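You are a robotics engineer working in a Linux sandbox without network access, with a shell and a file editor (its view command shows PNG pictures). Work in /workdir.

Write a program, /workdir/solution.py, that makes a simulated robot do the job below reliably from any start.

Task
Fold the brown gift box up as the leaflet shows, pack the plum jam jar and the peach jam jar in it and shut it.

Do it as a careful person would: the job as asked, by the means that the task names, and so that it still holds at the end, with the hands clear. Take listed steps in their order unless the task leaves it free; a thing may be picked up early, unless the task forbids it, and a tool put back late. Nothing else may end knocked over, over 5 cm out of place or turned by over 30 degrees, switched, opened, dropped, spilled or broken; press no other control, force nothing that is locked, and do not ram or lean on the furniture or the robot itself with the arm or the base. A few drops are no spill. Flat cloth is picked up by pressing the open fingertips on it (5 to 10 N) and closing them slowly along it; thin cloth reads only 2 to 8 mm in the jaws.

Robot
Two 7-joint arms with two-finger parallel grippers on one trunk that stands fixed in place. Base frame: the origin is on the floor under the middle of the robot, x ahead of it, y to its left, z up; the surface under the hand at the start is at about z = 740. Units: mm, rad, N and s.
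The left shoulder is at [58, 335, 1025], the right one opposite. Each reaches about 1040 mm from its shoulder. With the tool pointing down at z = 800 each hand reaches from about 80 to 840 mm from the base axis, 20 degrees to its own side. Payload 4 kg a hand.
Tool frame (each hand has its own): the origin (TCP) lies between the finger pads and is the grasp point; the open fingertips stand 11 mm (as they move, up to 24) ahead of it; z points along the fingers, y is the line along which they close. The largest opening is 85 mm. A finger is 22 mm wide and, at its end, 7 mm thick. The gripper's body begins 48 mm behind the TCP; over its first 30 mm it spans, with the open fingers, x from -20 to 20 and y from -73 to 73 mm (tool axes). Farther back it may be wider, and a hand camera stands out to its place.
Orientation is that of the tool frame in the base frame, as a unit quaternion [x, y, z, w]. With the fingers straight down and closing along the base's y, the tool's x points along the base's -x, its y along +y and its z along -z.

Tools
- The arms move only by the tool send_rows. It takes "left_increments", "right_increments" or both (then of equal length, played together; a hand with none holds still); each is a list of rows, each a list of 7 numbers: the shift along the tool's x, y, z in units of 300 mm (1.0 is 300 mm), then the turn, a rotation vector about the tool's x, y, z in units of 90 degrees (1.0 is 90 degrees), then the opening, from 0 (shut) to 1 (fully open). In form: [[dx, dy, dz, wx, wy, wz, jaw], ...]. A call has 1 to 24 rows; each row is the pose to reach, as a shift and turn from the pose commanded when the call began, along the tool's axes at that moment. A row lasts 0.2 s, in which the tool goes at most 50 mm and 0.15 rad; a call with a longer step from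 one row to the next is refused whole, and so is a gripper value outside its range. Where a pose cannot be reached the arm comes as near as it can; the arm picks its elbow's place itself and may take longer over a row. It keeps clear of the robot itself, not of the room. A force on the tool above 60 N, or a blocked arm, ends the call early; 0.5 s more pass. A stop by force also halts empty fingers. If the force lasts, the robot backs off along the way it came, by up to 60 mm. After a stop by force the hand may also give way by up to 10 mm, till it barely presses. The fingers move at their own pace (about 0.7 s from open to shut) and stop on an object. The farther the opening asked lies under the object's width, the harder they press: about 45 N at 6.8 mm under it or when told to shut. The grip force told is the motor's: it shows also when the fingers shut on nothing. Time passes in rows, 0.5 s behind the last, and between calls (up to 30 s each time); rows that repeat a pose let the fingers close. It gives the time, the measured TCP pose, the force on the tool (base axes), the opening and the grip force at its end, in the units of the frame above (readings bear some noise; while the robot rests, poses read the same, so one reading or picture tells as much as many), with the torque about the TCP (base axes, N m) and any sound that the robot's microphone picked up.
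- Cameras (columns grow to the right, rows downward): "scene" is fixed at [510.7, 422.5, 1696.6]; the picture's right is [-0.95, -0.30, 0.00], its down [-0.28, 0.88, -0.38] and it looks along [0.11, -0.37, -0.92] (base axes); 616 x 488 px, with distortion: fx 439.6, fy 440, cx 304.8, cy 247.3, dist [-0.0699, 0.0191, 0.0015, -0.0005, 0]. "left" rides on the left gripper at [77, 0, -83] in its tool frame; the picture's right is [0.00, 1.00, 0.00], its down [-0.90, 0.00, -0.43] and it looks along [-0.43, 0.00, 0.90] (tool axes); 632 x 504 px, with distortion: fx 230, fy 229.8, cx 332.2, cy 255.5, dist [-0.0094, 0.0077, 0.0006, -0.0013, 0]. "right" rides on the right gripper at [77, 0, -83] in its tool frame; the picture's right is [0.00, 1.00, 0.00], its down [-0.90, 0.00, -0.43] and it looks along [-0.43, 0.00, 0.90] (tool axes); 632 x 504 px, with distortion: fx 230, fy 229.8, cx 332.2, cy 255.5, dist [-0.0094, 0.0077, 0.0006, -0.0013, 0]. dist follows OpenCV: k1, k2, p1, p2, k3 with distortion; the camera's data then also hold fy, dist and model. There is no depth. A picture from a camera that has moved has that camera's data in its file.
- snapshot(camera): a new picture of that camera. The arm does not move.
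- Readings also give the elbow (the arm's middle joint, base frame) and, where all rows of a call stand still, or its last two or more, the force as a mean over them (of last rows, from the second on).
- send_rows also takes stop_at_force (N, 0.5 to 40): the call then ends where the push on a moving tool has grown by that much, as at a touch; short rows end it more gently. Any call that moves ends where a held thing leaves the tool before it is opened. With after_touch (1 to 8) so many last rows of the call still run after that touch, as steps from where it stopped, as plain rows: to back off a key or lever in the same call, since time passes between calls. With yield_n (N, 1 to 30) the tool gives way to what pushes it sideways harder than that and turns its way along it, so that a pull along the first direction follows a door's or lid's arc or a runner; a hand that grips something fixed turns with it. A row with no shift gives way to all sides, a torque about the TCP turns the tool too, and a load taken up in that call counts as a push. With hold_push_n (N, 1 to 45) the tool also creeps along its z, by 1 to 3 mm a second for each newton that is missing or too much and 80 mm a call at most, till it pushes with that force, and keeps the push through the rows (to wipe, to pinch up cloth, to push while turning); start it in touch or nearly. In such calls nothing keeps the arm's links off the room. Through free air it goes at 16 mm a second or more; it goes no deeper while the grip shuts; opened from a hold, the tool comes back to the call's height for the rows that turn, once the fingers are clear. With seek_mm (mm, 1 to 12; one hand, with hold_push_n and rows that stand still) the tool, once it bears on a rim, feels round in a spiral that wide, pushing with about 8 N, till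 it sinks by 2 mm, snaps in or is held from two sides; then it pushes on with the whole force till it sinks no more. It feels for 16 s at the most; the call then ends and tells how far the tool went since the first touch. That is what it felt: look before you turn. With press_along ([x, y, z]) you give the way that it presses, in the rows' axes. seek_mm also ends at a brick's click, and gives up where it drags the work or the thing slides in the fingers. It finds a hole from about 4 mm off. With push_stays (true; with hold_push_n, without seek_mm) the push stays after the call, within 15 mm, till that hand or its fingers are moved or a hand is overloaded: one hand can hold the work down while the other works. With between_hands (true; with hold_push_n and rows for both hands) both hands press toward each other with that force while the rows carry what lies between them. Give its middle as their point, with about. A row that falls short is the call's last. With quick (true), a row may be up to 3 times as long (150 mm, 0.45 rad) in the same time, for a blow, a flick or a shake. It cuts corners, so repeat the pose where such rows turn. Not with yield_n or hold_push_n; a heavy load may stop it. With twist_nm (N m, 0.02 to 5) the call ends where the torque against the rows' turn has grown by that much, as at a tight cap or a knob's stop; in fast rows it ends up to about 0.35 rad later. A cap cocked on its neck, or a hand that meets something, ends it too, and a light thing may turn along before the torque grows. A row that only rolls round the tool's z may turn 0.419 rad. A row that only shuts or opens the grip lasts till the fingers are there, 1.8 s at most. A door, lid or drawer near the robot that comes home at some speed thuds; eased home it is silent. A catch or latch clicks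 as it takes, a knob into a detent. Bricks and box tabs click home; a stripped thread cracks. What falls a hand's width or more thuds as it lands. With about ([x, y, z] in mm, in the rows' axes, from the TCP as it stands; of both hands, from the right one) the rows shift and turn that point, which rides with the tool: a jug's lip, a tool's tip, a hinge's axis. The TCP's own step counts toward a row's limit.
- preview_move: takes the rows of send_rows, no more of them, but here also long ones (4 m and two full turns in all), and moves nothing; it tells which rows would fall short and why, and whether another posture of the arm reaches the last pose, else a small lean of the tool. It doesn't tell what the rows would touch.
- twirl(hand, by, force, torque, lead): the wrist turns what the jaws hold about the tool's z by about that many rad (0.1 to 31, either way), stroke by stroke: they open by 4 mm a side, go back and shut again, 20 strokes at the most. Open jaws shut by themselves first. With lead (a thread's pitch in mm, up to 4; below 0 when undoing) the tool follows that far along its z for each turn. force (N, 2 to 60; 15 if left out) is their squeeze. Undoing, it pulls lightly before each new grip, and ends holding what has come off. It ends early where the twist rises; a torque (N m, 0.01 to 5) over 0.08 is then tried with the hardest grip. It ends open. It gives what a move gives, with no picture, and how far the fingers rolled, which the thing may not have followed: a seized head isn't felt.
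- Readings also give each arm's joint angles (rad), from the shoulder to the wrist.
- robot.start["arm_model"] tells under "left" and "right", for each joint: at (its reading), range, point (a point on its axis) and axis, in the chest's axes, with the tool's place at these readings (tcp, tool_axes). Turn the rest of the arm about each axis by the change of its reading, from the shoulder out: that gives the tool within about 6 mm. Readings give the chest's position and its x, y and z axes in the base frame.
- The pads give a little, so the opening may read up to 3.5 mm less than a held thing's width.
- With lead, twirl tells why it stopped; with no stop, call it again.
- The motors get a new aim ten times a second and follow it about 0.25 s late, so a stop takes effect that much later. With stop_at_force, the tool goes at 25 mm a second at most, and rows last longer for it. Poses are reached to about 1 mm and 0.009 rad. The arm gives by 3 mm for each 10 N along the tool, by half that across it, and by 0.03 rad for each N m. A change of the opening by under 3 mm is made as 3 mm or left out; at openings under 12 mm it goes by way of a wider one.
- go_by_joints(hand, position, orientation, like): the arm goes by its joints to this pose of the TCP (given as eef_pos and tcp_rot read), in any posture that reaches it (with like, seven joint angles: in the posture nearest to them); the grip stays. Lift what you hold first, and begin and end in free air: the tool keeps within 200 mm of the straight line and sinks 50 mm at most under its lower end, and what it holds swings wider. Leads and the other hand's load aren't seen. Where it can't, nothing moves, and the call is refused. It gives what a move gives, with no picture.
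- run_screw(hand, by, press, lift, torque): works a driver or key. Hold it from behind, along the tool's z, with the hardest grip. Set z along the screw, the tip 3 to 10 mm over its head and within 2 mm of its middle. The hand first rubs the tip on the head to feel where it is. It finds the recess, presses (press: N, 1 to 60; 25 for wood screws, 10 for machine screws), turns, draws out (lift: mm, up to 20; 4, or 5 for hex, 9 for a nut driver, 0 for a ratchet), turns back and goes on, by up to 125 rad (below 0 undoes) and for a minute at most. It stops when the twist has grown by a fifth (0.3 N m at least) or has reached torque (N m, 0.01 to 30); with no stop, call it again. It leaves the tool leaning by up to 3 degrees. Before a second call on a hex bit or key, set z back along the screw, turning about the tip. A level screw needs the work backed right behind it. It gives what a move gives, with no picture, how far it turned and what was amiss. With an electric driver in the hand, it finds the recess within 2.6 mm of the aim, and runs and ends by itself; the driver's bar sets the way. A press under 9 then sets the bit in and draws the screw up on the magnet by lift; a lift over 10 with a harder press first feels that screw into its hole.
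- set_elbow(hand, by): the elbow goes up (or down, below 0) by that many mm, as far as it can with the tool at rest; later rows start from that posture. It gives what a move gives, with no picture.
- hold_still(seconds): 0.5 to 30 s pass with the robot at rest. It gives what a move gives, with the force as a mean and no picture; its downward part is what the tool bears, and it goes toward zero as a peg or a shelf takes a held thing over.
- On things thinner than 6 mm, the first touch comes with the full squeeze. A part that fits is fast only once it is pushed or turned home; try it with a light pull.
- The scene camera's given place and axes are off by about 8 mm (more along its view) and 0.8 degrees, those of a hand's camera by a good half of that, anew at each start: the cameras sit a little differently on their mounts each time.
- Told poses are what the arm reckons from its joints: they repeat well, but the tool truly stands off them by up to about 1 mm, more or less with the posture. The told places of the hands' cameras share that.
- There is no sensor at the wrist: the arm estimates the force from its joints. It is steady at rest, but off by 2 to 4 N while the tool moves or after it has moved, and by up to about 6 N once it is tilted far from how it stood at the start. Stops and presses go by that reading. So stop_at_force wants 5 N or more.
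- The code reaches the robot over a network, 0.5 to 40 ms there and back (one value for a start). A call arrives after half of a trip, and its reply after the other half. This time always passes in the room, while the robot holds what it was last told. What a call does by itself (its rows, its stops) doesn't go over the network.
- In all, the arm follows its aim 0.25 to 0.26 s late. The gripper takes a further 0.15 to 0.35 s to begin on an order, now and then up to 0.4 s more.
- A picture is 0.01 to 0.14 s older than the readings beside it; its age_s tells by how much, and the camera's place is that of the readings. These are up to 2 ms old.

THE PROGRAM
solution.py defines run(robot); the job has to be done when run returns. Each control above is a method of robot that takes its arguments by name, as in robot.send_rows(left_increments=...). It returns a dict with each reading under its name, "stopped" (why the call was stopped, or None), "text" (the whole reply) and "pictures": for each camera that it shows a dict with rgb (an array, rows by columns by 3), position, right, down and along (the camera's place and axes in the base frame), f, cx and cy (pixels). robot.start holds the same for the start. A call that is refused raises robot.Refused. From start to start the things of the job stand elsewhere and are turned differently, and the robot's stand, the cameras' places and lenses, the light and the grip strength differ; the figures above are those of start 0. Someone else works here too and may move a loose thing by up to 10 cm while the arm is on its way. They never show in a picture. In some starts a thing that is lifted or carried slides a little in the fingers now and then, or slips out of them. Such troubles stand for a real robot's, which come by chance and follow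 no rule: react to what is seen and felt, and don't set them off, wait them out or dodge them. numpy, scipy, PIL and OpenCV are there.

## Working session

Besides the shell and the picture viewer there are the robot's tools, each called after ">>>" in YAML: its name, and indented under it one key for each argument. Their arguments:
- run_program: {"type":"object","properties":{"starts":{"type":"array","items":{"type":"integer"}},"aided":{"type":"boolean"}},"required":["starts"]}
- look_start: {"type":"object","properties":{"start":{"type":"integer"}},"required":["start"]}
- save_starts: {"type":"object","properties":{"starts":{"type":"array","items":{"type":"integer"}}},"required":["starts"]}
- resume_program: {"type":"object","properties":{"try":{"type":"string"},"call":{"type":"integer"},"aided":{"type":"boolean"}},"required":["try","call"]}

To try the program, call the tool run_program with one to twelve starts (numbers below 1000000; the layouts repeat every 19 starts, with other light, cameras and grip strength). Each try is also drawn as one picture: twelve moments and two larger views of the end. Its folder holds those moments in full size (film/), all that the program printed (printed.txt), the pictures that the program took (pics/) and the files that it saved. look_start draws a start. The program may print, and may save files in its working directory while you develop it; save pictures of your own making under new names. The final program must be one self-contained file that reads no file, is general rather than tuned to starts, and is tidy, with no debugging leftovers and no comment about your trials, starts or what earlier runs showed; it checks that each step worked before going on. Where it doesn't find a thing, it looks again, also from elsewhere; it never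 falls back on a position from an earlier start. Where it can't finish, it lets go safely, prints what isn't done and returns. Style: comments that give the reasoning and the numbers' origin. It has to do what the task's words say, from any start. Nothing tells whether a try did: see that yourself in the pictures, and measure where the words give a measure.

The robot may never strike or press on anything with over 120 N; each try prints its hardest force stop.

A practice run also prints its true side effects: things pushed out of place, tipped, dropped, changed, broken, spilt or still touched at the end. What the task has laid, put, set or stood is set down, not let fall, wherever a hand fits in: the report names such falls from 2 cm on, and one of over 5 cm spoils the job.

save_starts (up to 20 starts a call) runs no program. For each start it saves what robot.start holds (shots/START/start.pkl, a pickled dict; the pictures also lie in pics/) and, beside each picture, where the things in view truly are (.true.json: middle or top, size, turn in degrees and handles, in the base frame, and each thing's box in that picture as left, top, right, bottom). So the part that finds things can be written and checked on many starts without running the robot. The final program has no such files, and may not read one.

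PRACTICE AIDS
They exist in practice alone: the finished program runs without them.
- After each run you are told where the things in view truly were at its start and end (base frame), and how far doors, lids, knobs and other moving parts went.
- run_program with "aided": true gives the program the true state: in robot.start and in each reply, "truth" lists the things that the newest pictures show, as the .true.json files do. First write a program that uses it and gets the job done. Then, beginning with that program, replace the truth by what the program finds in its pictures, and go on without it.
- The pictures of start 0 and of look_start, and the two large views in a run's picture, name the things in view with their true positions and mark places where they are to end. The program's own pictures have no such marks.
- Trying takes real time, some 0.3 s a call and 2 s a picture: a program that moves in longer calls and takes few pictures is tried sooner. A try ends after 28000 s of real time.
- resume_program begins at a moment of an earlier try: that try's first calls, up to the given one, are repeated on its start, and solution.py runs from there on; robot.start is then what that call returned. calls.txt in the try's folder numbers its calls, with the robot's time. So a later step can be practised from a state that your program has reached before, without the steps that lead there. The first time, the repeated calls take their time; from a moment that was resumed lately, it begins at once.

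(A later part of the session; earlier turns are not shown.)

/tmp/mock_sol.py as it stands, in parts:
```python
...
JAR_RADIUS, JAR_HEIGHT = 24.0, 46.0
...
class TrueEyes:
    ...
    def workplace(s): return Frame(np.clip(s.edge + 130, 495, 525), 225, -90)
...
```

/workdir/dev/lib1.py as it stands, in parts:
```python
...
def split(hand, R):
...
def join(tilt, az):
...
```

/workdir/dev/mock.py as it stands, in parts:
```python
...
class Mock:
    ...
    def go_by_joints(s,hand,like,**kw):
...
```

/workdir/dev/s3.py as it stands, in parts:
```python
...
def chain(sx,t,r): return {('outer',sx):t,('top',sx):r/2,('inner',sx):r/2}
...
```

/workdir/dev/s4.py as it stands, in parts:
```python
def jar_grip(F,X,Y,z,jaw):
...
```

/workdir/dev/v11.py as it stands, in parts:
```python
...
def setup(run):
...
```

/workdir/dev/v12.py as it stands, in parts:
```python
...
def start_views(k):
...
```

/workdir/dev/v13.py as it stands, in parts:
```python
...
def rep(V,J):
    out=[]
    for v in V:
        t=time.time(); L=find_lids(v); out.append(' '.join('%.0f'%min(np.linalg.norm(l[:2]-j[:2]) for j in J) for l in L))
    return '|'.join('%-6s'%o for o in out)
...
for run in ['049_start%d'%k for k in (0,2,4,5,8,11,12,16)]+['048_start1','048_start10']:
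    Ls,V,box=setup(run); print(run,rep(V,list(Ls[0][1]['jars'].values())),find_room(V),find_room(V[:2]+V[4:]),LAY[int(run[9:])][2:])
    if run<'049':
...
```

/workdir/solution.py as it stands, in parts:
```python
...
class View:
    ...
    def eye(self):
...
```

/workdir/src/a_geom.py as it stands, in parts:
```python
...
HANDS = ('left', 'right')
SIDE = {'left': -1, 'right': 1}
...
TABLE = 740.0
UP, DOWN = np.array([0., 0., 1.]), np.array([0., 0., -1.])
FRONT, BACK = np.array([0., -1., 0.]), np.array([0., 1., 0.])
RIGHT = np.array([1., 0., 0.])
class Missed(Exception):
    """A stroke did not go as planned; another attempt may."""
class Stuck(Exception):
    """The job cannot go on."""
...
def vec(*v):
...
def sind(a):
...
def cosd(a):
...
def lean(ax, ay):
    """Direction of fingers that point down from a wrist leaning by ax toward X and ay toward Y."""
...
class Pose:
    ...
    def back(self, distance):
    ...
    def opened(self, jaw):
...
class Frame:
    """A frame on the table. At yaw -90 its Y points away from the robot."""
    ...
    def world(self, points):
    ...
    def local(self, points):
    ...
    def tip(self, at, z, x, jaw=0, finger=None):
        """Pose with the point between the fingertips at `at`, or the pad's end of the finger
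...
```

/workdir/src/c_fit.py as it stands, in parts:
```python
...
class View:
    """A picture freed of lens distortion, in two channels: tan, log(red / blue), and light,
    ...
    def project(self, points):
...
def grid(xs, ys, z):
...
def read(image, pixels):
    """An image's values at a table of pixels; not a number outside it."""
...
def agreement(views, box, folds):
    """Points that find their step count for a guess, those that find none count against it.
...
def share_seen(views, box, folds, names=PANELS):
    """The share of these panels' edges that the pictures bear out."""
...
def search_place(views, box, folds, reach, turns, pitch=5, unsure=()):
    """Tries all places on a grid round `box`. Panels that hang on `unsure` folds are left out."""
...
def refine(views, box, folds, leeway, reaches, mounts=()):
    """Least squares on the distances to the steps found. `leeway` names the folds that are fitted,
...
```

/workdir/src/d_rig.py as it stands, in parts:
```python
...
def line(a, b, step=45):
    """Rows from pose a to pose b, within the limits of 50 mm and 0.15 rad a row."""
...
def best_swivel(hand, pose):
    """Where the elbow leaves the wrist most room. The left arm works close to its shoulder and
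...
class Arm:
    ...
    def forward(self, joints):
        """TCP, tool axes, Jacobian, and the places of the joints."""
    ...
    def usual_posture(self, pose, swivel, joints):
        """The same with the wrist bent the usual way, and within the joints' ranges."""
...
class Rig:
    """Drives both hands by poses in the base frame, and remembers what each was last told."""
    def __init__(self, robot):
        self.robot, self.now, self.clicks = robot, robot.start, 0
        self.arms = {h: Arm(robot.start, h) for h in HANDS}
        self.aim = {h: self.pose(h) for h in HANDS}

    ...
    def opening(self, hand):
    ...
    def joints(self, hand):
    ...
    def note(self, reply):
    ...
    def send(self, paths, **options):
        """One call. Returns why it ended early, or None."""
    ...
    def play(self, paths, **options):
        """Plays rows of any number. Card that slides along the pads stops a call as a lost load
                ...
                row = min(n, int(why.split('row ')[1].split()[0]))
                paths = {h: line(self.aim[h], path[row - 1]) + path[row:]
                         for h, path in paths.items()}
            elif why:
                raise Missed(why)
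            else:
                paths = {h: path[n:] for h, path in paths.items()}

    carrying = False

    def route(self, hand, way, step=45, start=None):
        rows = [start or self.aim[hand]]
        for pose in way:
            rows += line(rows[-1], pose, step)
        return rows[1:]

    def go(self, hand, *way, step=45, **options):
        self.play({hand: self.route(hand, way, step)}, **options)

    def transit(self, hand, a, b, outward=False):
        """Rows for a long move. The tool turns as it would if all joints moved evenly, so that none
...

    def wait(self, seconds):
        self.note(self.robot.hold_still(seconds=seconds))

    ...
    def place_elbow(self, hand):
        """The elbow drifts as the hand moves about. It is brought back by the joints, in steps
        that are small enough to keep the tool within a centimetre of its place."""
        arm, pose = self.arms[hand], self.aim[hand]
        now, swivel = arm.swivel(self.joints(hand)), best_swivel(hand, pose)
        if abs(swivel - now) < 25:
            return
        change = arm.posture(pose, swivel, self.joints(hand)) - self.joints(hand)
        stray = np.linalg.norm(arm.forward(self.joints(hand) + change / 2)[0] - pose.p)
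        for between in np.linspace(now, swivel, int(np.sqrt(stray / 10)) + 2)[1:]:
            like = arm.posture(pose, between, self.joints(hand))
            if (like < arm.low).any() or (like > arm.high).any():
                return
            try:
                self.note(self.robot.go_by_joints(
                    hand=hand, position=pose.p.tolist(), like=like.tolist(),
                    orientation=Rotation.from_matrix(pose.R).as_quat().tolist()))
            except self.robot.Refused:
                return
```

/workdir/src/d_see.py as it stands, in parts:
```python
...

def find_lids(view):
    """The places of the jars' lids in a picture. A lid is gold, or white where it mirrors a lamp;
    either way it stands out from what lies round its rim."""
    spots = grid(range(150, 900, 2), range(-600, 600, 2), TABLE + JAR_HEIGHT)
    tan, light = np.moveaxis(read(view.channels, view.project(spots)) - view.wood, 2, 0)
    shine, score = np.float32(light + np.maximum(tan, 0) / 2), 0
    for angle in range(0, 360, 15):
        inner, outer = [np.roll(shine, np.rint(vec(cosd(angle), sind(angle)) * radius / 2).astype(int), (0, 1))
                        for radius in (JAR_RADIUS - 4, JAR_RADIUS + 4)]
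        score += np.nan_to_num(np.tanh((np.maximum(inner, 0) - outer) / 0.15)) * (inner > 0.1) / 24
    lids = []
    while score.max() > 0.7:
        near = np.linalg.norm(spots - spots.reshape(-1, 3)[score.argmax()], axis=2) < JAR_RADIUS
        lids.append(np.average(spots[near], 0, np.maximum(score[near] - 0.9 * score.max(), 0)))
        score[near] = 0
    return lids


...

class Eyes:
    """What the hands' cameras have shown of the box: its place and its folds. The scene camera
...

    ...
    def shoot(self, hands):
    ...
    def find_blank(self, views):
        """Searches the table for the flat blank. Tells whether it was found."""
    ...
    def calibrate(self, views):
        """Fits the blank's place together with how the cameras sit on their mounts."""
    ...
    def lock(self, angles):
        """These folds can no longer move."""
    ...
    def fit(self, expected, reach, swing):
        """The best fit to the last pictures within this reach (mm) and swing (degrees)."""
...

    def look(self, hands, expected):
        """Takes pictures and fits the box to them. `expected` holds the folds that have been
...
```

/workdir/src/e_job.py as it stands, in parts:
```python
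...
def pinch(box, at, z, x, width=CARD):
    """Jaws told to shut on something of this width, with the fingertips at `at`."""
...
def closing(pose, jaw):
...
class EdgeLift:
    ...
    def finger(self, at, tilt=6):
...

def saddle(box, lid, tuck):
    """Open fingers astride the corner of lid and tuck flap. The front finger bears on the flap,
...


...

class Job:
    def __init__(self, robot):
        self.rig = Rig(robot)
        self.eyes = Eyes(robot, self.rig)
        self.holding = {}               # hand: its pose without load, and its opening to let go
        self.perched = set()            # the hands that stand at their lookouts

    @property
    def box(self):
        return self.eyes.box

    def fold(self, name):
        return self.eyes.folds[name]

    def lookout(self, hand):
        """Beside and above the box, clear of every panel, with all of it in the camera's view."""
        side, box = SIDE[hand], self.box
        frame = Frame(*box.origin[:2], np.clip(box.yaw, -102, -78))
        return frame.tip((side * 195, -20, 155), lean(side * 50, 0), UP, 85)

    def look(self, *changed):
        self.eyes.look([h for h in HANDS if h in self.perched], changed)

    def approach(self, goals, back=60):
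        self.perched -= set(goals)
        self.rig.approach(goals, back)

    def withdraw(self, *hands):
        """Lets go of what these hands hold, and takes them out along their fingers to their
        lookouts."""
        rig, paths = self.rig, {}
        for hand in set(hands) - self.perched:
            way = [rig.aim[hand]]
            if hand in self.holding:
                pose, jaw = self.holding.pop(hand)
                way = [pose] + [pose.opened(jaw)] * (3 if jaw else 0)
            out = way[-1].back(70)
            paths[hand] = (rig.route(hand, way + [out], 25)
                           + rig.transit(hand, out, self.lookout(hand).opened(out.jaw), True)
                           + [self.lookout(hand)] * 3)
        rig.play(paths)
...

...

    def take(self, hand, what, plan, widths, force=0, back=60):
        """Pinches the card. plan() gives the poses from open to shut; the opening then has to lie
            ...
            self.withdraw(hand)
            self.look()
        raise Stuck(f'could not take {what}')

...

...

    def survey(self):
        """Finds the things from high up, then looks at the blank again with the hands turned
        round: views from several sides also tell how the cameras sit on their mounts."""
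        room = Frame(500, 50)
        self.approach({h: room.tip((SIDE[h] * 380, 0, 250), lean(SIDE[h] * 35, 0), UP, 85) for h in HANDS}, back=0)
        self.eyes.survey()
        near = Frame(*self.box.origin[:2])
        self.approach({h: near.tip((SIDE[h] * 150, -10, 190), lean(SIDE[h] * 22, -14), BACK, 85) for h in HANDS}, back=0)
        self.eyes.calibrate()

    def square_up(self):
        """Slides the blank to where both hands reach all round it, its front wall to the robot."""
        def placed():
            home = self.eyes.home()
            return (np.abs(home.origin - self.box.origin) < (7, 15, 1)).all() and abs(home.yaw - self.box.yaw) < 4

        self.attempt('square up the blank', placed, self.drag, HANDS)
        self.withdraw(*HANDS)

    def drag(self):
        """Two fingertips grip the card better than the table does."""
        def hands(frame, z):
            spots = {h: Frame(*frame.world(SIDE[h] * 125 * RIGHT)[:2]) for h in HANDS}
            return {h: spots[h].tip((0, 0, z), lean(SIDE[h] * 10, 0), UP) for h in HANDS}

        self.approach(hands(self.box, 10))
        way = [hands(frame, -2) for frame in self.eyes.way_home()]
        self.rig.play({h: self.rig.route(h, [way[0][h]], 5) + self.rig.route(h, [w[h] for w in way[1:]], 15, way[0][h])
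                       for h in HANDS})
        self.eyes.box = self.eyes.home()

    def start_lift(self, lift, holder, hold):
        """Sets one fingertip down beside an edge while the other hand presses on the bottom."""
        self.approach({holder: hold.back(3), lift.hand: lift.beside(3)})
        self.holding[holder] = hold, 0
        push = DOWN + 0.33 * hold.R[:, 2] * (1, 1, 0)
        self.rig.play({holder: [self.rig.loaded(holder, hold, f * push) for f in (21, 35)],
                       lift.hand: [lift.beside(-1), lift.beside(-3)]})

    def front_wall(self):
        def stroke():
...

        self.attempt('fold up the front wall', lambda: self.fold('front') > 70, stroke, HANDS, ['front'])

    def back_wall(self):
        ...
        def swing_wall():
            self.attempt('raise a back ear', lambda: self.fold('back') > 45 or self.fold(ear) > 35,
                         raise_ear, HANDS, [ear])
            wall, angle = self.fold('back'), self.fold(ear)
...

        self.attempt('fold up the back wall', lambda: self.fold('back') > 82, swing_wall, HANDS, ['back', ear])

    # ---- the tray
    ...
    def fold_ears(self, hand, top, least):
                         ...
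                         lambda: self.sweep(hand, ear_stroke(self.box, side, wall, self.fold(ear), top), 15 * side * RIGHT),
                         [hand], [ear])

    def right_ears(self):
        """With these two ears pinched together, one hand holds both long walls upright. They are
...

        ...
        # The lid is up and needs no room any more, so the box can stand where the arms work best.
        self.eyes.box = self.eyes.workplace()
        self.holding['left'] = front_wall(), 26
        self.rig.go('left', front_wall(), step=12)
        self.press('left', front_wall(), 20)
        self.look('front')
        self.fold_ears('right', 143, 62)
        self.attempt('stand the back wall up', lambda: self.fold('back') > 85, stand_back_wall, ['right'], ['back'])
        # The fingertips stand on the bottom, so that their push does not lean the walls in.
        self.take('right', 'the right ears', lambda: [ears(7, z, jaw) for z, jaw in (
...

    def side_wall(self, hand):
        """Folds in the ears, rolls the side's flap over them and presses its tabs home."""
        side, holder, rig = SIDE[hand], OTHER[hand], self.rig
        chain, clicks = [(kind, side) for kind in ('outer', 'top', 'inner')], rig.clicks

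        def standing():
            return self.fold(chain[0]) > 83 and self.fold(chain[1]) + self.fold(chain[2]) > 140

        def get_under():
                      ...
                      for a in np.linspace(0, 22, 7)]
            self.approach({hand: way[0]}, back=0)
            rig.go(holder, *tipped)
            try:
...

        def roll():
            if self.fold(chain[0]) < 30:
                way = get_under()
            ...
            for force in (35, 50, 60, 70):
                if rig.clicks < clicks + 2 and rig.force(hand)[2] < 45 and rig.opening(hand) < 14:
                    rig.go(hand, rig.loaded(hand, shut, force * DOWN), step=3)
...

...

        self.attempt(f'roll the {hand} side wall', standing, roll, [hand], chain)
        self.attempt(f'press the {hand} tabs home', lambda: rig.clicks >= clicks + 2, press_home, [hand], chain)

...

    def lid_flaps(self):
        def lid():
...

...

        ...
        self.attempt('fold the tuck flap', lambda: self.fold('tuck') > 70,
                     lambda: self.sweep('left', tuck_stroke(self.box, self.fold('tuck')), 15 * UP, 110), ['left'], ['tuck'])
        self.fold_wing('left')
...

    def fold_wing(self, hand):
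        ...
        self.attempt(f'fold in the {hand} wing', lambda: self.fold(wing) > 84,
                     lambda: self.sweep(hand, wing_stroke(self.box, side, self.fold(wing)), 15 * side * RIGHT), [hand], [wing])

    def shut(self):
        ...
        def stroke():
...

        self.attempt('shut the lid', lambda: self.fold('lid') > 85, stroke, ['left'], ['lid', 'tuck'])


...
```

```bash
cd /workdir && python3 - <<'E'
s=open('src/d_see.py').read()
old=s[s.index("def find_lids"):s.index("class Eyes")]
new='''def from_above(view, xs, ys, z):
    """A picture's tan and light, compared with wood, as if all that it shows lay at this height."""
    return np.moveaxis(read(view.channels, view.project(grid(xs, ys, z))) - view.wood, 2, 0)


def find_lids(view):
    """The places of the jars' lids in a picture. A lid is gold, or white where it mirrors a lamp;
    either way it stands out from what lies above its upper rim and below its lower one."""
    xs, ys = np.arange(200, 850, 2), np.arange(-600, 500, 2)
    upper, lower = [light + np.maximum(tan - 0.2, 0)
                    for tan, light in (from_above(view, xs, ys, TABLE + JAR_HEIGHT - depth) for depth in (0, 12))]
    around, score = np.minimum(upper, lower), 0
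    for angle in range(0, 360, 15):
        inner, outer = [np.roll(image, np.rint(vec(cosd(angle), sind(angle)) * radius / 2).astype(int), (0, 1))
                        for image, radius in ((upper, JAR_RADIUS - 4), (around, JAR_RADIUS + 4))]
        score += np.nan_to_num(np.tanh((inner - outer) / 0.2)) * (inner > 0.1) / 24
    spots, lids = grid(xs, ys, TABLE), []
    while score.max() > 0.7:
        near = np.linalg.norm(spots - spots.reshape(-1, 3)[score.argmax()], axis=2) < 1.5 * JAR_RADIUS
        lids.append(np.r_[np.average(spots[near], 0, np.maximum(score[near] - 0.9 * score.max(), 0)), score.max()])
        score[near] = 0
    return lids


def find_room(views):
    """The x of the table's front edge, where the pictures have a step all along, and that of the
    nearest thing behind the workplace, where none of them shows wood or card."""
    xs, ys = np.arange(180, 1000, 4), np.arange(-200, 450, 4)
    tan, light = np.stack([from_above(view, xs, ys, TABLE) for view in views], 1)
    step = 2 * np.abs(tan[:, 4:] - tan[:, :-4]) + np.abs(light[:, 4:] - light[:, :-4])
    step = np.median(np.nan_to_num(np.fmax.reduce(step)), 1) * (xs[2:-2] < 500)
    edge = np.average(xs[2:-2], weights=step > 0.8 * step.max())
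    blocked = (light > -0.5).any(0) & ~((tan > -0.13) & (light > -0.5)).any(0)
    blocked = (blocked[:, np.abs(ys - WORK_Y) < 110].sum(1) > 4) & (xs > edge + 200)
    return edge, min(xs[blocked], default=xs[-1])


'''
s=s.replace(old,new)
open('src/d_see.py','w').write(s)
s=open('dev/v13.py').read()
s=s.replace("'%.0f'%min(np.linalg.norm(l[:2]-j[:2]) for j in J)","'%.0f(%.0f)'%(min(np.linalg.norm(l[:2]-j[:2]) for j in J),100*l[3])+(str(np.round(l[:2])) if min(np.linalg.norm(l[:2]-j[:2]) for j in J)>30 else '')").replace("k%5<4","k%3<2").replace("find_room(V),find_room(V[:2]+V[4:])","vec(find_room(V)),vec(find_room(V[:2]+V[4:]))")
open('dev/v13.py','w').write(s)
E
python3 dev/v13.py
```

```text
0 4(97) 3(90)|3(99) 4(91) ;; 1 3(92) 463(78)[782. 164.] 394(71)[807.  73.]|382(80)[813.  54.] 2(76) ;; 2 577(78)[773. 330.] 492(71)[782. 234.]|3(99) 4(98) 525(78)[762. 278.] 465(71)[769. 209.]
3 10(99) 10(90)|8(100) 8(98) ;; 4 23(72)|4(99) 5(99) 275(77)[763.  93.] 393(74)[754. 256.] ;; 5 5(98) 4(87)|7(100) 7(90)
6 228(77)[804. -49.]|3(99) 3(90) 209(71)[795. -84.] ;; 7 12(96) 10(87)|3(99) 4(93) 179(74)[822. -55.] ;; 8 11(95) 11(88) 457(77)[813. 163.] 383(74)[815.  75.]|8(99) 8(94) 439(80)[816. 140.] 361(77)[814.  48.]
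9 5(98) 4(95)|3(99) 2(99) 255(74)[805. -70.] ;; 10 5(92) 431(73)[710. 249.] 354(70)[717. 146.]|2(99) 4(87) 341(78)[716. 130.] 263(70)[737. -78.] ;; 11 10(96) 11(95)|8(97) 8(94) 527(70)[818. 351.]
12 6(95) 7(89)|10(88) 11(74) ;; 13 6(96) 9(89) 436(75)[789. 275.] 362(71)[802. 182.]|11(100) 11(98) 393(82)[779. 232.] 230(74)[825. -70.] ;; 14 8(96) 7(93) 489(71)[798. 339.] 420(70)[814. 254.]|6(96) 8(93) 452(80)[784. 305.]
15 5(91) 8(87)|6(98) 7(96) ;; 16 8(96) 9(92) 358(80)[812.  93.] 214(75)[ 798. -122.] 436(73)[821. 182.]|7(100) 9(96) 192(72)[ 784. -157.] ;; 17 2(98) 3(98) 324(73)[783.  83.] 492(72)[815. 295.]|5(100) 6(99) 448(71)[822. 230.]
18 0(98) 3(91) 514(73)[788. 231.]|5(99) 4(96) 407(86)[806. 102.] 470(81)[786. 184.] ;; 19 9(92) 12(81)|3(99) 3(93) ;; 20 5(87) 461(76)[779. 163.] 391(74)[804.  71.]|8(95) 8(91) 429(78)[775. 130.]
21 575(77)[778. 325.] 488(71)[789. 226.]|5(100) 5(100) 406(76)[785. 134.] ;; 22 23(99) 23(91)|4(100) 3(98) ;; 23 8(95) 9(93) 562(76)[738. 453.]|1(98) 1(98) 532(81)[727. 426.] 395(74)[741. 266.] 581(73)[749. 470.]
24 12(93) 15(79)|6(99) 9(92) ;; 25 11(97) 12(83) 432(80)[815. 240.] 359(75)[806. 157.]|1(99) 1(92) 212(72)[798. -81.] ;; 26 3(97) 4(86)|4(99) 0(83) 180(74)[823. -54.]
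27 2(95) 4(87) 468(78)[815. 174.] 384(74)[815.  76.]|2(99) 456(75)[811. 163.] ;; 28 7(96) 7(92) 443(74)[818. 176.] 276(73)[809. -38.]|7(99) 8(99) 251(74)[801. -69.] ;; 29 332(76)[719. 114.]|4(100) 2(99) 417(75)[705. 237.] 256(71)[730. -80.]
30 6(96) 5(88)|7(97) 6(96) 474(81)[820. 287.] ;; 31 10(93) 13(84)|5(100) ;; 32 9(97) 6(91) 429(79)[793. 265.] 361(74)[815. 172.]|4(99) 3(93) 416(79)[796. 249.] 313(76)[816. 109.]
33 5(97) 4(92) 491(79)[803. 340.] 420(75)[819. 251.]|3(99) 3(96) 485(79)[803. 333.] ;; 34 6(97) 10(83)|6(99) 6(93) ;; 35 5(98) 7(91) 435(77)[815. 184.] 210(75)[ 791. -117.] 357(72)[805.  98.] 347(70)[368. 136.]|10(100) 10(98)
36 3(97) 4(95) 566(78)[818. 384.]|4(99) 3(99) 422(74)[800. 215.] 558(73)[820. 373.] ;; 37 12(96) 16(81) 494(77)[774. 215.]|4(99) 5(97) 359(74)[820.  33.] ;; 
049_start0 422(79)[827. 203.] 221(75)[770.   5.] 218(72)[827. -52.]|1(99) 2(94) 349(75)[828. 121.]|2(99) 2(92)|8(96) 9(88)|      |       [288.5 836. ] [288.5 836. ] (390, 815)
049_start2       |1(98) 2(98) 324(83)[825. -11.] 421(72)[798. 144.]|2(99) 2(97) 538(78)[767. 290.] 475(72)[774. 219.]|575(76)[772. 328.] 489(71)[782. 230.]|      |       [296.8 804. ] [282. 800.] (340, 785)
049_start4 10(74) 10(71)|2(93) 1(92) 275(72)[762.  94.]|2(99) 1(98) 275(78)[761.  97.] 394(74)[750. 260.]|11(76)|9(89) 8(89)|2(100) 2(100) 398(70)[746. 267.] [268. 764.] [214. 764.] (355, 755)
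049_start5       |3(98) 2(98)|4(99) 5(84)|9(86) 9(76)|14(73)|       [306. 868.] [306. 868.] (390, 850)
049_start8 523(79)[825. 230.] 395(73)[825.  82.] 490(72)[821. 196.]|1(100) 1(97) 245(91)[ 827. -160.] 370(84)[826.  49.] 478(83)[826. 179.] 334(81)[825.   3.]|1(99) 3(96) 444(80)[812. 148.] 366(80)[811.  56.]|6(91) 8(83) 459(77)[806. 168.] 383(73)[807.  80.]|9(77) 9(76)|1(98)  [273.71 844.  ] [282. 844.] (355, 840)
049_start11 572(80)[827. 398.]|3(83) 2(81)|1(90) 0(89) 519(71)[816. 343.]|9(93) 7(92)|      |2(98)  [306. 864.] [306. 864.] (410, 845)
049_start12       |1(89) 1(80)|1(90) 1(76)|6(93) 8(87)|9(91) 10(88)|2(98) 2(98) [306. 916.] [308. 916.] (410, 920)
049_start16 479(83)[827. 228.] 451(80)[824. 198.] 359(71)[813.  94.]|2(100) 0(98) 214(75)[ 806. -153.] 335(75)[825.  53.] 303(74)[821.  10.]|2(100) 1(97) 200(72)[ 791. -151.]|6(92) 9(90) 355(80)[807.  93.] 437(77)[818. 185.] 212(75)[ 795. -121.]|15(75)|       [296.8 840. ] [282. 840.] (340, 815)
048_start1 399(73)[826.  67.]|2(96) 1(89) 342(77)[826.  -6.] 449(76)[781. 149.]|365(81)[803.  41.]|8(89) 465(74)[777. 168.] 393(71)[803.  74.]|8(89) 11(76)|1(99) 3(82) [282. 796.] [282. 796.] (345, 770)
    146 look 446(70)[771. 149.]
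    150 look 518(72)[767. 229.]|446(72)[771. 150.]
    155 jar 2(99) 5(78) 206(75)[ 777. -160.] 237(72)[ 812. -159.]
    163 look 1(94) 278(72)[767. 229.]|3(95) 301(72)[771. 149.]
    165 jar 2(97) 285(78)[775. -38.] 310(77)[762.   2.]
    173 look 1(100) 1(100) 278(72)[767. 229.]|2(100) 3(96) 283(72)[771. 149.]
    178 look 1(100) 2(98) 278(73)[767. 229.]
048_start10 356(88)[827. -55.]|3(98) 2(92) 267(74)[742. -88.]|2(99) 4(87) 341(87)[714. 132.] 261(71)[734. -77.]|9(90) 433(72)[701. 258.] 353(70)[709. 153.]|      |4(95)  [214. 724.] [214. 724.] (245, 705)
    141 look 351(73)[ 827. -123.]|426(71)[705. 247.]
    146 jar 2(99) 342(88)[658. 177.] 217(76)[690. -80.] 381(73)[675. 213.]
    154 look 1(95) 471(73)[ 827. -125.]|1(91) 210(72)[705. 247.]
    156 jar 2(95) 315(77)[664. -90.] 367(72)[716. -83.]
    164 look 1(100) 2(100) 460(73)[ 827. -125.]|3(100) 2(83) 210(72)[705. 246.]
    169 look 3(100) 2(83) 453(73)[ 826. -118.]
    177 look       
```

```bash
cd /workdir && python3 - <<'E'
s=open('src/d_see.py').read()
s=s.replace('''    upper, lower = [light + np.maximum(tan - 0.2, 0)
                    for tan, light in (from_above(view, xs, ys, TABLE + JAR_HEIGHT - depth) for depth in (0, 12))]
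''','''    spots = grid(xs, ys, TABLE + JAR_HEIGHT)
    steep = view.eye[2] - spots[..., 2] > cosd(33) * np.linalg.norm(view.eye - spots, axis=2)
    upper, lower = [(light + np.maximum(tan - 0.2, 0)) * (steep | (tan > -0.05) | (light < 0))
                    for tan, light in (from_above(view, xs, ys, TABLE + JAR_HEIGHT - depth) for depth in (0, 12))]
''').replace("    spots, lids = grid(xs, ys, TABLE), []\n","    lids = []\n").replace("np.fmax.reduce(step)","np.fmin.reduce(step)")
open('src/d_see.py','w').write(s)
s=open('dev/v13.py').read()
s=s.replace("V,J=start_views(k); print(k,rep(V,J),end=' ;; ' if k%3<2 else '\\n')","V,J=start_views(k); r=rep(V,J)\n    if '[' in r or r.split('|')[1].count('(')<2 or '(7' in r.split('|')[1]: print(k,r)")
open('dev/v13.py','w').write(s)
E
python3 dev/v13.py
```

```text
0 4(97) 3(90)|3(99) 4(74)
1 3(92) |2(76) 
12 6(95) 7(89)|10(88) 11(72)
26 3(97) 4(86)|4(99) 0(77)
27 2(95) 4(87)|2(99) 
31 10(93) 13(84)|5(100)
35 5(98) 7(91) 347(70)[368. 136.]|10(100) 10(98)

049_start0       |1(99) 2(94)|2(99) 2(84)|8(96) 9(88)|      |       [402. 836.] [402. 836.] (390, 815)
049_start2       |1(98) 2(98)|2(99) 2(97)|      |      |       [354. 804.] [356. 800.] (340, 785)
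049_start4 10(74) 10(71)|2(93) 1(92)|2(99) 1(98)|11(76)|9(89) 8(89)|2(100) 2(100) [276. 764.] [276. 764.] (355, 755)
049_start5       |3(98) 2(98)|4(99) 5(84)|9(86) 9(76)|14(73)|       [400. 868.] [402. 868.] (390, 850)
049_start8       |1(100) 1(97)|1(99) 4(96)|6(91) 8(83)|9(77) 9(76)|1(98)  [352. 844.] [352. 844.] (355, 840)
049_start11       |2(81) 3(77)|1(90) 0(89)|9(93) 7(92)|      |2(98)  [402. 864.] [402. 864.] (410, 845)
049_start12       |1(89) 1(80)|1(90) 1(73)|6(93) 8(87)|9(91) 10(88)|2(98) 2(98) [406. 916.] [406. 916.] (410, 920)
049_start16       |2(100) 0(98)|2(100) 1(97)|6(92) 9(90)|15(75)|       [354.67 840.  ] [358. 840.] (340, 815)
048_start1       |2(96) 1(89)|      |8(89) |8(89) 11(76)|1(99) 3(82) [352. 796.] [352. 796.] (345, 770)
    146 look       
    150 look       |      
    155 jar 2(95) 6(78)
    163 look 1(94) |3(95) 
    165 jar 2(97) 
    173 look 1(100) 1(100)|2(100) 3(96)
    178 look 1(100) 2(98)
048_start10       |3(98) 2(92)|2(99) 4(87)|9(90) |      |4(95)  [241.33 724.  ] [241.33 724.  ] (245, 705)
    141 look       |      
    146 jar 2(99) 
    154 look 1(95) |1(91) 
    156 jar 2(91) 
    164 look 1(100) 2(100)|3(100) 2(83)
    169 look 3(100) 2(83)
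    177 look       
```

```bash
cd /workdir && cat > dev/v14.py <<'E'
__name__='x'
exec(open('/workdir/dev/v11.py').read())
np.set_printoptions(linewidth=250)
xs, ys = np.arange(180, 1000, 4), np.arange(-200, 450, 4)
for run in ['049_start%d'%k for k in (0,2,4,5,8,11,12,16)]+['048_start1','048_start10']:
    Ls,V,box=setup(run)
    tan, light = np.stack([from_above(view, xs, ys, TABLE) for view in V[:2]+V[4:]], 1)
    step = 2 * np.abs(tan[:, 4:] - tan[:, :-4]) + np.abs(light[:, 4:] - light[:, :-4])
    step = np.median(np.nan_to_num(np.fmin.reduce(step)), 1)
    print(run[4:],' '.join('%d'%(100*s) for s in step[10:100:2]))
print(xs[2:-2][10:100:2])
E
python3 dev/v14.py
```

```text
start0 5 4 5 3 4 3 3 2 2 2 3 4 4 4 4 4 4 5 4 4 4 35 53 3 3 2 5 3 3 3 2 2 2 3 3 2 2 3 2 3 4 4 4 2 3
start2 2 3 3 3 3 2 3 3 2 3 4 3 3 5 9 31 41 6 4 2 5 3 3 2 3 4 2 3 2 2 3 4 2 3 4 3 3 3 5 9 4 11 2 1 2
start4 5 4 4 5 5 4 5 6 7 14 14 5 3 3 4 2 3 3 3 3 5 4 3 3 3 3 2 3 2 3 2 2 2 2 2 3 2 2 2 2 2 3 4 3 4
start5 2 2 3 2 2 2 3 3 3 4 4 4 3 3 3 3 3 3 3 4 8 33 35 7 4 2 4 3 3 3 3 4 2 3 2 2 3 4 2 3 3 3 3 3 4
start8 3 3 2 1 1 1 1 1 2 1 2 2 3 3 6 44 51 6 4 2 3 2 3 3 2 2 2 3 2 3 3 3 2 4 2 3 4 2 2 5 5 11 3 2 2
start11 2 2 2 2 2 2 2 3 3 3 2 3 3 2 2 2 2 3 3 2 6 32 40 4 3 2 4 2 2 3 3 3 3 4 3 4 4 4 3 5 5 4 5 3 4
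start12 2 3 3 3 2 3 3 2 2 2 2 2 3 3 3 3 2 2 2 2 3 21 46 5 4 2 3 2 2 3 3 4 3 3 2 3 3 3 3 3 3 2 2 2 2
start16 5 5 4 2 3 2 2 2 3 4 5 5 5 6 7 28 33 4 5 2 5 2 2 3 3 6 3 3 2 3 4 3 2 3 3 3 2 3 4 10 4 6 3 2 2
start1 2 3 2 1 1 1 1 1 1 2 3 4 2 3 4 41 49 4 5 3 6 2 2 2 3 4 2 4 2 3 2 2 1 2 2 1 1 1 2 6 5 6 3 2 3
start10 2 1 14 42 36 3 2 3 4 4 3 2 3 3 3 5 2 4 3 3 2 2 1 1 2 3 3 5 4 5 3 2 3 4 3 2 4 2 4 2 3 2 3 1 1
[228 236 244 252 260 268 276 284 292 300 308 316 324 332 340 348 356 364 372 380 388 396 404 412 420 428 436 444 452 460 468 476 484 492 500 508 516 524 532 540 548 556 564 572 580]
```

```bash
cd /workdir && python3 - <<'E'
s=open('src/d_see.py').read()
old=s[s.index("def find_room"):s.index("class Eyes")]
new='''def find_room(views):
    """The x of the table's front edge, and that of the nearest thing behind the workplace (the
    leaflet). A spot is free if any of the pictures shows wood or card there."""
    xs, ys = np.arange(150, 1000, 4), np.arange(-200, 450, 4)
    tan, light = np.stack([from_above(view, xs, ys, TABLE) for view in views], 1)
    bright = light > -0.5
    free = (bright & (tan > -0.13)).any(0)
    edge = max(xs[(free.mean(1) < 0.8) & (xs < 480)], default=xs[0]) + 2
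    blocked = (bright.any(0) & ~free)[:, np.abs(ys - WORK_Y) < 110].sum(1) > 4
    return edge, min(xs[blocked & (xs > edge + 200)], default=xs[-1])


'''
s=s.replace(old,new).replace("lids.append(np.r_[np.average(spots[near], 0, np.maximum(score[near] - 0.9 * score.max(), 0)), score.max()])","lids.append(np.average(spots[near], 0, np.maximum(score[near] - 0.9 * score.max(), 0)))")
open('src/d_see.py','w').write(s)
E
cat > dev/v14.py <<'E'
__name__='x'
exec(open('/workdir/dev/v11.py').read())
for run in ['049_start%d'%k for k in (0,2,4,5,8,11,12,16)]+['048_start1','048_start10']:
    Ls,V,box=setup(run); t=time.time(); e=Eyes(None); ok=e.find_blank([View(Ls[0][1]['shots'][i]['pictures'][h],np.zeros(6)) for i,h in enumerate(HANDS)])
    print(run[4:],vec(find_room(V)),vec(find_room(V[:2]+V[4:])),vec(find_room(V[:2])),ok,e.box.origin[:2]-box.origin[:2],round(e.box.yaw-box.yaw,1),round(time.time()-t))
E
python3 dev/v14.py
```

```text
start0 [400. 834.] [400. 834.] [400. 834.] True [0.98 0.16] -0.5 13
start2 [352. 802.] [352. 802.] [352. 798.] True [-4.93 -0.76] -0.3 13
start4 [304. 766.] [304. 766.] [304. 766.] True [-3.39  0.6 ] -0.4 12
start5 [396. 870.] [400. 870.] [400. 870.] True [ 0.12 -0.88] -0.5 12
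start8 [352. 842.] [352. 842.] [352. 842.] True [ 1.95 -4.48] -1.0 12
start11 [396. 866.] [400. 866.] [400. 866.] True [ 5.   -1.02] -1.4 13
start12 [400. 914.] [400. 914.] [400. 914.] True [-1.57  8.44] 0.8 13
start16 [352. 842.] [352. 842.] [352. 842.] True [-3.78  3.67] -0.4 14
start1 [352. 794.] [352. 794.] [352. 794.] True [ 0.31 -1.29] -0.2 13
start10 [252. 722.] [252. 722.] [252. 722.] True [ 0.58 -2.77] -0.1 12
```

```bash
cd /workdir && python3 - <<'E'
s=open('src/d_rig.py').read()
old=s[s.index("    def approach(self, goals, back=60):"):s.index("    def wait(self")]
new='''    def travel(self, goals):
        """Through free air."""
        for hand in goals:
            self.place_elbow(hand)
        self.play({h: self.transit(h, self.aim[h], goal) for h, goal in goals.items()})
        for hand in goals:
            self.place_elbow(hand)

    def jump(self, hand, pose, like):
        """Goes by the joints. Tells whether the robot did."""
        try:
            self.note(self.robot.go_by_joints(
                hand=hand, position=pose.p.tolist(), like=like.tolist(),
                orientation=Rotation.from_matrix(pose.R).as_quat().tolist()))
        except self.robot.Refused:
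            return False
        self.aim[hand] = (self.pose(hand) if self.now['stopped'] else pose).opened(self.aim[hand].jaw)
        return not self.now['stopped']

'''
s=s.replace(old,new)
old=s[s.index("            if (like < arm.low).any() or (like > arm.high).any():"):]
s=s.replace(old,'''            if (like < arm.low).any() or (like > arm.high).any() or not self.jump(hand, pose, like):
                return


''')
s=s.replace("    carrying = False\n\n","").replace("        self.robot, self.now, self.clicks = robot, robot.start, 0\n","        self.robot, self.now, self.clicks, self.carrying = robot, robot.start, 0, False\n")
open('src/d_rig.py','w').write(s)

s=open('src/d_see.py').read()
s=s[:s.index("    def look(self, hands, expected):")]+'''    def look(self, hands, expected, held):
        """Takes pictures and fits the box to them. `expected` holds the folds that have been
        worked on, at the angles they should have now. Tells whether the box was found."""
        views, fits = self.shoot(hands), []
        loose = {name: angle for name, angle in self.folds.items() if name not in self.locked}
        expected = {name: angle for name, angle in expected.items() if name in loose}
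        # A good fit bears out 0.85 of the edges or more. Short of that, the box may have been
        # moved, or some other fold disturbed.
        searches = [(expected, 25, 12), (expected, 130, 40), ({**loose, **expected}, 25, 12)]
        for search in searches[::2] if held else searches:
            fits.append(self.fit(*search))
            best = max(fits, key=lambda fit: agreement(views, *fit))
            if share_seen(views, *best) > 0.78:
                break
        found = held or share_seen(views, *best) > 0.65
        if found:
            self.box, self.folds = best
        return found

    def moved(self, hands):
        """Whether new pictures show the box away from where it was last seen."""
        views = self.shoot(hands)
        box = search_place(views, self.box, self.folds, 20, (-6, -3, 0, 3, 6), 4)
        box = refine(views, box, self.folds, {}, (6, 4))[0]
        return (share_seen(views, box, self.folds) < 0.6 or abs(box.yaw - self.box.yaw) > 4
                or np.linalg.norm(box.origin - self.box.origin) > 7)

    def lids(self):
        """The jars in the last pictures, each once."""
        lids = []
        for lid in (lid for view in self.views for lid in find_lids(view)):
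            if all(np.linalg.norm(lid - other) > 30 for other in lids):
                lids.append(lid)
        return lids


'''
open('src/d_see.py','w').write(s)

s=open('src/e_job.py').read()
old=s[s.index("class Job:"):s.index("    def take(self, hand")]
new='''class Job:
    def __init__(self, robot):
        self.rig, self.eyes = Rig(robot), Eyes(robot)
        self.holding = {}               # hand: its pose without load, and its opening to let go
        self.perched = set()            # the hands that stand at their lookouts
        self.alarmed = False            # whether the last approach was broken off
        self.edge = self.leaflet = None  # the x of the table's front edge and of the leaflet's foot

    @property
    def box(self):
        return self.eyes.box

    def fold(self, name):
        return self.eyes.folds[name]

    def lookout(self, hand):
        """Beside and above the box, clear of every panel, with all of it in the camera's view."""
        side, box = SIDE[hand], self.box
        frame = Frame(*box.origin[:2], np.clip(box.yaw, -102, -78))
        return frame.tip((side * 195, -20, 155), lean(side * 50, 0), UP, 85)

    def travel(self, goals):
        self.perched -= set(goals)
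        self.rig.travel(goals)

    def rise(self, hands, x=500):
        """Takes hands high up, from where each camera sees its half of the table."""
        self.travel({h: Frame(x, 50).tip((SIDE[h] * 380, 0, 250), lean(SIDE[h] * 35, 0), UP, 85)
                     for h in hands})

    def look(self, expected=None):
        """Fits the box to pictures from the lookouts or, failing that, from high up."""
        if self.eyes.look(sorted(self.perched), expected or {}, bool(self.holding)):
            return
        self.rise(HANDS)
        if not self.eyes.look(HANDS, expected or {}, False):
            raise Stuck('the box is not to be seen')
        self.withdraw(*HANDS)
        self.eyes.look(HANDS, expected or {}, False)

    def approach(self, goals, back=60):
        """Goes to a point behind each goal, and slowly in along the fingers. A box that no hand
        holds may have been moved meanwhile, so it is looked at from there."""
        self.travel({h: goal.back(back) for h, goal in goals.items()})
        self.alarmed = (not self.holding and not self.alarmed
                        and self.eyes.moved(sorted(self.perched or goals)))
        if self.alarmed:
            raise Missed('the box is not where it was')
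        self.rig.play({h: line(self.rig.aim[h], goal, 15) for h, goal in goals.items()}, stop_at_force=18)

    def withdraw(self, *hands):
        """Lets go of what these hands hold, and takes them out along their fingers to their
        lookouts. A hand that is held up on that way tries upward, and at last by its joints."""
        rig, hands = self.rig, sorted(set(hands) - self.perched)
        for rise in (0, 70, 40):
            paths = {}
            for hand in hands:
                way = [rig.aim[hand]]
                if hand in self.holding:
                    pose, jaw = self.holding.pop(hand)
                    way = [pose] + [pose.opened(jaw)] * (3 if jaw else 0)
                out = way[-1].moved(rise * UP) if rise else way[-1].back(70)
                goal = self.lookout(hand)
                paths[hand] = (rig.route(hand, way + [out], 25)
                               + rig.transit(hand, out, goal.opened(out.jaw), True) + [goal] * 3)
            try:
                rig.play(paths)
                break
            except Missed as why:
                print(f'withdraw: {why}')
        else:
            for hand in hands:
                goal = self.lookout(hand)
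                like = rig.arms[hand].usual_posture(goal, best_swivel(hand, goal), rig.joints(hand))
                if not rig.jump(hand, goal, like):
                    raise Stuck(f'the {hand} hand cannot get clear')
        self.perched |= set(hands)

    def attempt(self, what, done, stroke, hands, expected=None, tries=3, enough=None):
        """Makes a stroke and looks at its result, till that is good or, in the end, good enough."""
        for _ in range(tries):
            if done():
                return
            try:
                stroke()
            except Missed as why:
                print(f'{what}: {why}')
            self.withdraw(*hands)
            self.look(expected)
        if not (enough or done)():
            raise Stuck(f'could not {what}')

'''
s=s.replace(old,new)
old=s[s.index("    def survey(self):"):s.index("    def start_lift")]
new='''    def survey(self):
        """Finds the blank from high up, then looks at it again with the hands turned round: views
        from several sides also tell how the cameras sit on their mounts."""
        for x in (500, 430, 570):
            self.rise(HANDS, x)
            above = self.eyes.shoot(HANDS)
            if self.eyes.find_blank(above):
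                near = Frame(*self.box.origin[:2])
                self.travel({h: near.tip((side * 150, -10, 190), lean(side * 22, -14), BACK, 85)
                             for h, side in SIDE.items()})
                if self.eyes.calibrate(above + self.eyes.shoot(HANDS)):
                    self.edge, self.leaflet = find_room(above + self.eyes.views)
                    return
        raise Stuck('the flat box is not to be seen')

    def home(self):
        """Where the blank is to lie. It reaches 277 mm back and 116 forward. The finger that lifts
        the front wall stands either well on the table or, where room is short, well off it."""
        x = min(max(470, self.edge + 145), self.leaflet - 300, 500)
        return Frame(x if x >= self.edge + 138 else min(x, self.edge + 98), WORK_Y, -88)

    def square_up(self):
        """Slides the blank to where both hands reach all round it, its front wall to the robot."""
        def placed(slack):
            home = self.home()
            miss = np.r_[(home.origin - self.box.origin)[:2], home.yaw - self.box.yaw]
            return (np.abs(miss) < slack * vec(7, 15, 4)).all()

        self.attempt('square up the blank', lambda: placed(1), self.drag, HANDS, tries=7,
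                     enough=lambda: placed(2))
        self.withdraw(*HANDS)

    def drag(self):
        """Two fingertips grip the card better than the table does. The blank moves more than it
        turns at first, which takes it away from the jars and the leaflet."""
        def hands(state, z):
            spots = {h: Frame(*Frame(*state).world((shift + SIDE[h] * 125) * RIGHT)[:2]) for h in HANDS}
            return {h: spots[h].tip((0, 0, z), lean(SIDE[h] * 10, 0), UP) for h in HANDS}

        a, b = [vec(*frame.origin[:2], frame.yaw) for frame in (self.box, self.home())]
        # Both fingers have to press where the table bears the card.
        overhang = self.edge + 30 - (a[0] - 125 * abs(cosd(a[2])))
        shift = np.clip(overhang, 0, 60) * np.sign(cosd(a[2]))
        self.approach(hands(a, 10))
        way = [hands(a + (b - a) * np.minimum(part * vec(2 if b[0] < a[0] else 1, 2, 1), 1), -2)
               for part in np.linspace(0, 1, 17)]
        self.rig.play({h: self.rig.route(h, [way[0][h]], 5)
                       + self.rig.route(h, [poses[h] for poses in way[1:]], 15, way[0][h]) for h in HANDS})
        self.eyes.box = self.home()

'''
s=s.replace(old,new)
s=s.replace("stroke, HANDS, ['front'])","stroke, HANDS, {'front': 80})")
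s=s.replace("raise_ear, HANDS, [ear])","raise_ear, HANDS, {ear: 60})")
s=s.replace("swing_wall, HANDS, ['back', ear])","swing_wall, HANDS,\n                     {'back': 88, ear: 7, ('back ear', 1): -17})")
s=s.replace("""                         [hand], [ear])
""","""                         [hand], {wall: self.fold(wall), ear: 0.57 * top}, 2, lambda: self.fold(ear) > least - 14)
""")
s=s.replace("self.eyes.box = self.eyes.workplace()\n","self.eyes.box = Frame(np.clip(self.edge + 130, 495, 525), WORK_Y)\n        self.eyes.folds['front'] = 88\n")
s=s.replace("self.look('front')","self.look()")
s=s.replace("stand_back_wall, ['right'], ['back'])","stand_back_wall, ['right'],\n                     {'back': 88}, enough=lambda: self.fold('back') > 82)")
s=s.replace("chain, clicks = [(kind, side) for kind in ('outer', 'top', 'inner')], rig.clicks","outer, clicks = ('outer', side), rig.clicks\n        rolled = {outer: 89.6, ('top', side): 82, ('inner', side): 98}")
s=s.replace("            return self.fold(chain[0]) > 83 and self.fold(chain[1]) + self.fold(chain[2]) > 140\n","            \"\"\"Only its hooked inner wall keeps the outer one this steep.\"\"\"\n            return clicked() or self.fold(outer) > 78\n")
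s=s.replace("        def standing():\n","        def clicked():\n            return rig.clicks >= clicks + 2\n\n        def standing():\n")
s=s.replace("self.fold(chain[0]) < 30","self.fold(outer) < 30").replace("if rig.clicks < clicks + 2 and rig.force","if not clicked() and rig.force")
s=s.replace("self.approach({hand: way[0]}, back=0)\n            rig.go(holder","self.travel({hand: way[0]})\n            rig.go(holder")
old=s[s.index("        self.attempt(f'roll the {hand} side wall'"):s.index("    def lid_flaps")]
new='''        self.attempt(f'roll the {hand} side wall', standing, roll, [hand], rolled)
        self.attempt(f'press the {hand} tabs home', clicked, press_home, [hand], rolled, 2, standing)
        self.eyes.lock({**rolled, ('front ear', side): 90, ('back ear', side): 90})

    def left_wall(self):
        if 'right' not in self.holding:
            self.right_ears()
        self.side_wall('left')

    def right_wall(self):
        self.take('left', 'the left wall', lambda: closing(pinch(self.box, (-89.8, 0, 38), lean(0, -14), FRONT, 9.7), 30), (6, 14), 20)
        self.withdraw('right')
        self.look({('front ear', 1): 83, ('back ear', 1): 83})
        self.side_wall('right')
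        self.withdraw('left')
        self.look()

    # ---- the jars

    def packed(self):
        """The X of each jar that the last pictures show standing in the box."""
        return [x for x, y, _ in map(self.box.local, self.eyes.lids()) if abs(x) < 75 and abs(y) < 40]

    def pack(self):
        self.attempt('pack the jars', lambda: len(self.packed()) == 2, self.pack_jar, ['right'], tries=7)

    def find_jar(self):
        """Hovers over the nearest jar that stands outside the box. Gives a frame under it whose X
        is a clear line for the fingers."""
        def outside():
            self.eyes.shoot(['right'])
            lids = [lid for lid in self.eyes.lids() if (np.abs(self.box.local(lid)) > (100, 60, 99)).any()]
            return sorted(lids, key=lambda lid: np.linalg.norm(lid - self.box.world(160 * RIGHT)))

        def clear(frame):
            fingers = frame.world([(-42, 0, 0), (42, 0, 0)])
            return (all(np.linalg.norm(fingers - lid, axis=1)[:].min() > 62 for lid in lids[1:])
                    and (np.abs(self.box.local(fingers)[:, :2]) > (115, 75)).any(1).all())

        for x in (500, 400, 620):
            self.rise(['right'], x)
            lids = outside()
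            while lids:
                frames = [Frame(*lids[0][:2], -90 + angle) for angle in (0, 25, -25, 50, -50, 75)]
                jar = next(filter(clear, frames), frames[0])
                self.travel({'right': jar_grip(jar, 0, 0, 90, 72)})
                lids = sorted(outside(), key=lambda lid: np.linalg.norm(lid - jar.origin))
                if lids and np.linalg.norm((lids[0] - jar.origin)[:2]) < 20:
                    return Frame(*lids[0][:2], jar.yaw)
        raise Stuck('a jar is not to be seen')

    def pack_jar(self):
        """Takes a jar low over the table to the box, and over its wall. The two places in it leave
        18 mm between the jars for a finger."""
        rig, packed = self.rig, self.packed()
        x = -33 if not packed else packed[0] - 66 * np.sign(packed[0])
        jar = self.find_jar()
        rig.go('right', jar_grip(jar, 0, 0, 70, 72), step=15)
        rig.go('right', jar_grip(jar, 0, 0, 24, 72), step=15, stop_at_force=10)
        self.holding['right'] = jar_grip(jar, 0, 0, 24, 0), 72
        rig.go('right', *[jar_grip(jar, 0, 0, 24, 0)] * 3)
        if not 42 < rig.opening('right') < 52:
            raise Missed('the fingers found no jar')
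        del self.holding['right']
        rig.carrying = True
        try:
            rig.go('right', jar_grip(jar, 0, 0, 38, 0), jar_grip(self.box, 165, -15, 38, 0), step=30)
            self.look()
            rig.go('right', jar_grip(self.box, 165, -15, 105, 0), jar_grip(self.box, x, -4, 105, 0), step=30)
        finally:
            self.set_down()

    def set_down(self):
        """Lowers the jar till it stands, and lets go."""
        rig = self.rig
        if rig.opening('right') > 35:
            low = rig.aim['right'].moved((TABLE + 34 - rig.aim['right'].p[2]) * UP)
            rig.send({'right': line(rig.aim['right'], low, 15)}, stop_at_force=8)
        rig.carrying = False
        here = rig.aim['right']
        rig.go('right', *[here.opened(56)] * 4, here.moved(25 * UP).opened(56))

    # ---- the lid

'''
s=s.replace(old,new)
s=s.replace("['left'], ['tuck'])","['left'], {'tuck': 83})").replace("[hand], [wing])","[hand], {wing: 87},\n                     enough=lambda: self.fold(wing) > 75)").replace("['left'], ['lid', 'tuck'])","['left'], {'lid': 91, 'tuck': 88})")
s=s.replace("def saddle(box",'''def jar_grip(frame, x, y, z, jaw):
    """Round a jar's glass, with the fingertips at this height; the lean keeps the hand clear of the lid."""
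    return frame.tip((x, y + 6, z), lean(0, -15), FRONT, 46).opened(jaw)


def saddle(box''')
open('src/e_job.py','w').write(s)
E
python3 - <<'E'
exec(open('/workdir/dev/v.py').read())
for z in (24,25,45): print(jar_grip(Frame(500,0),0,0,z,0).p)
E
```

```text
[500.42   0.   784.81]
[500.42   0.   785.81]
[500.42   0.   805.81]
```

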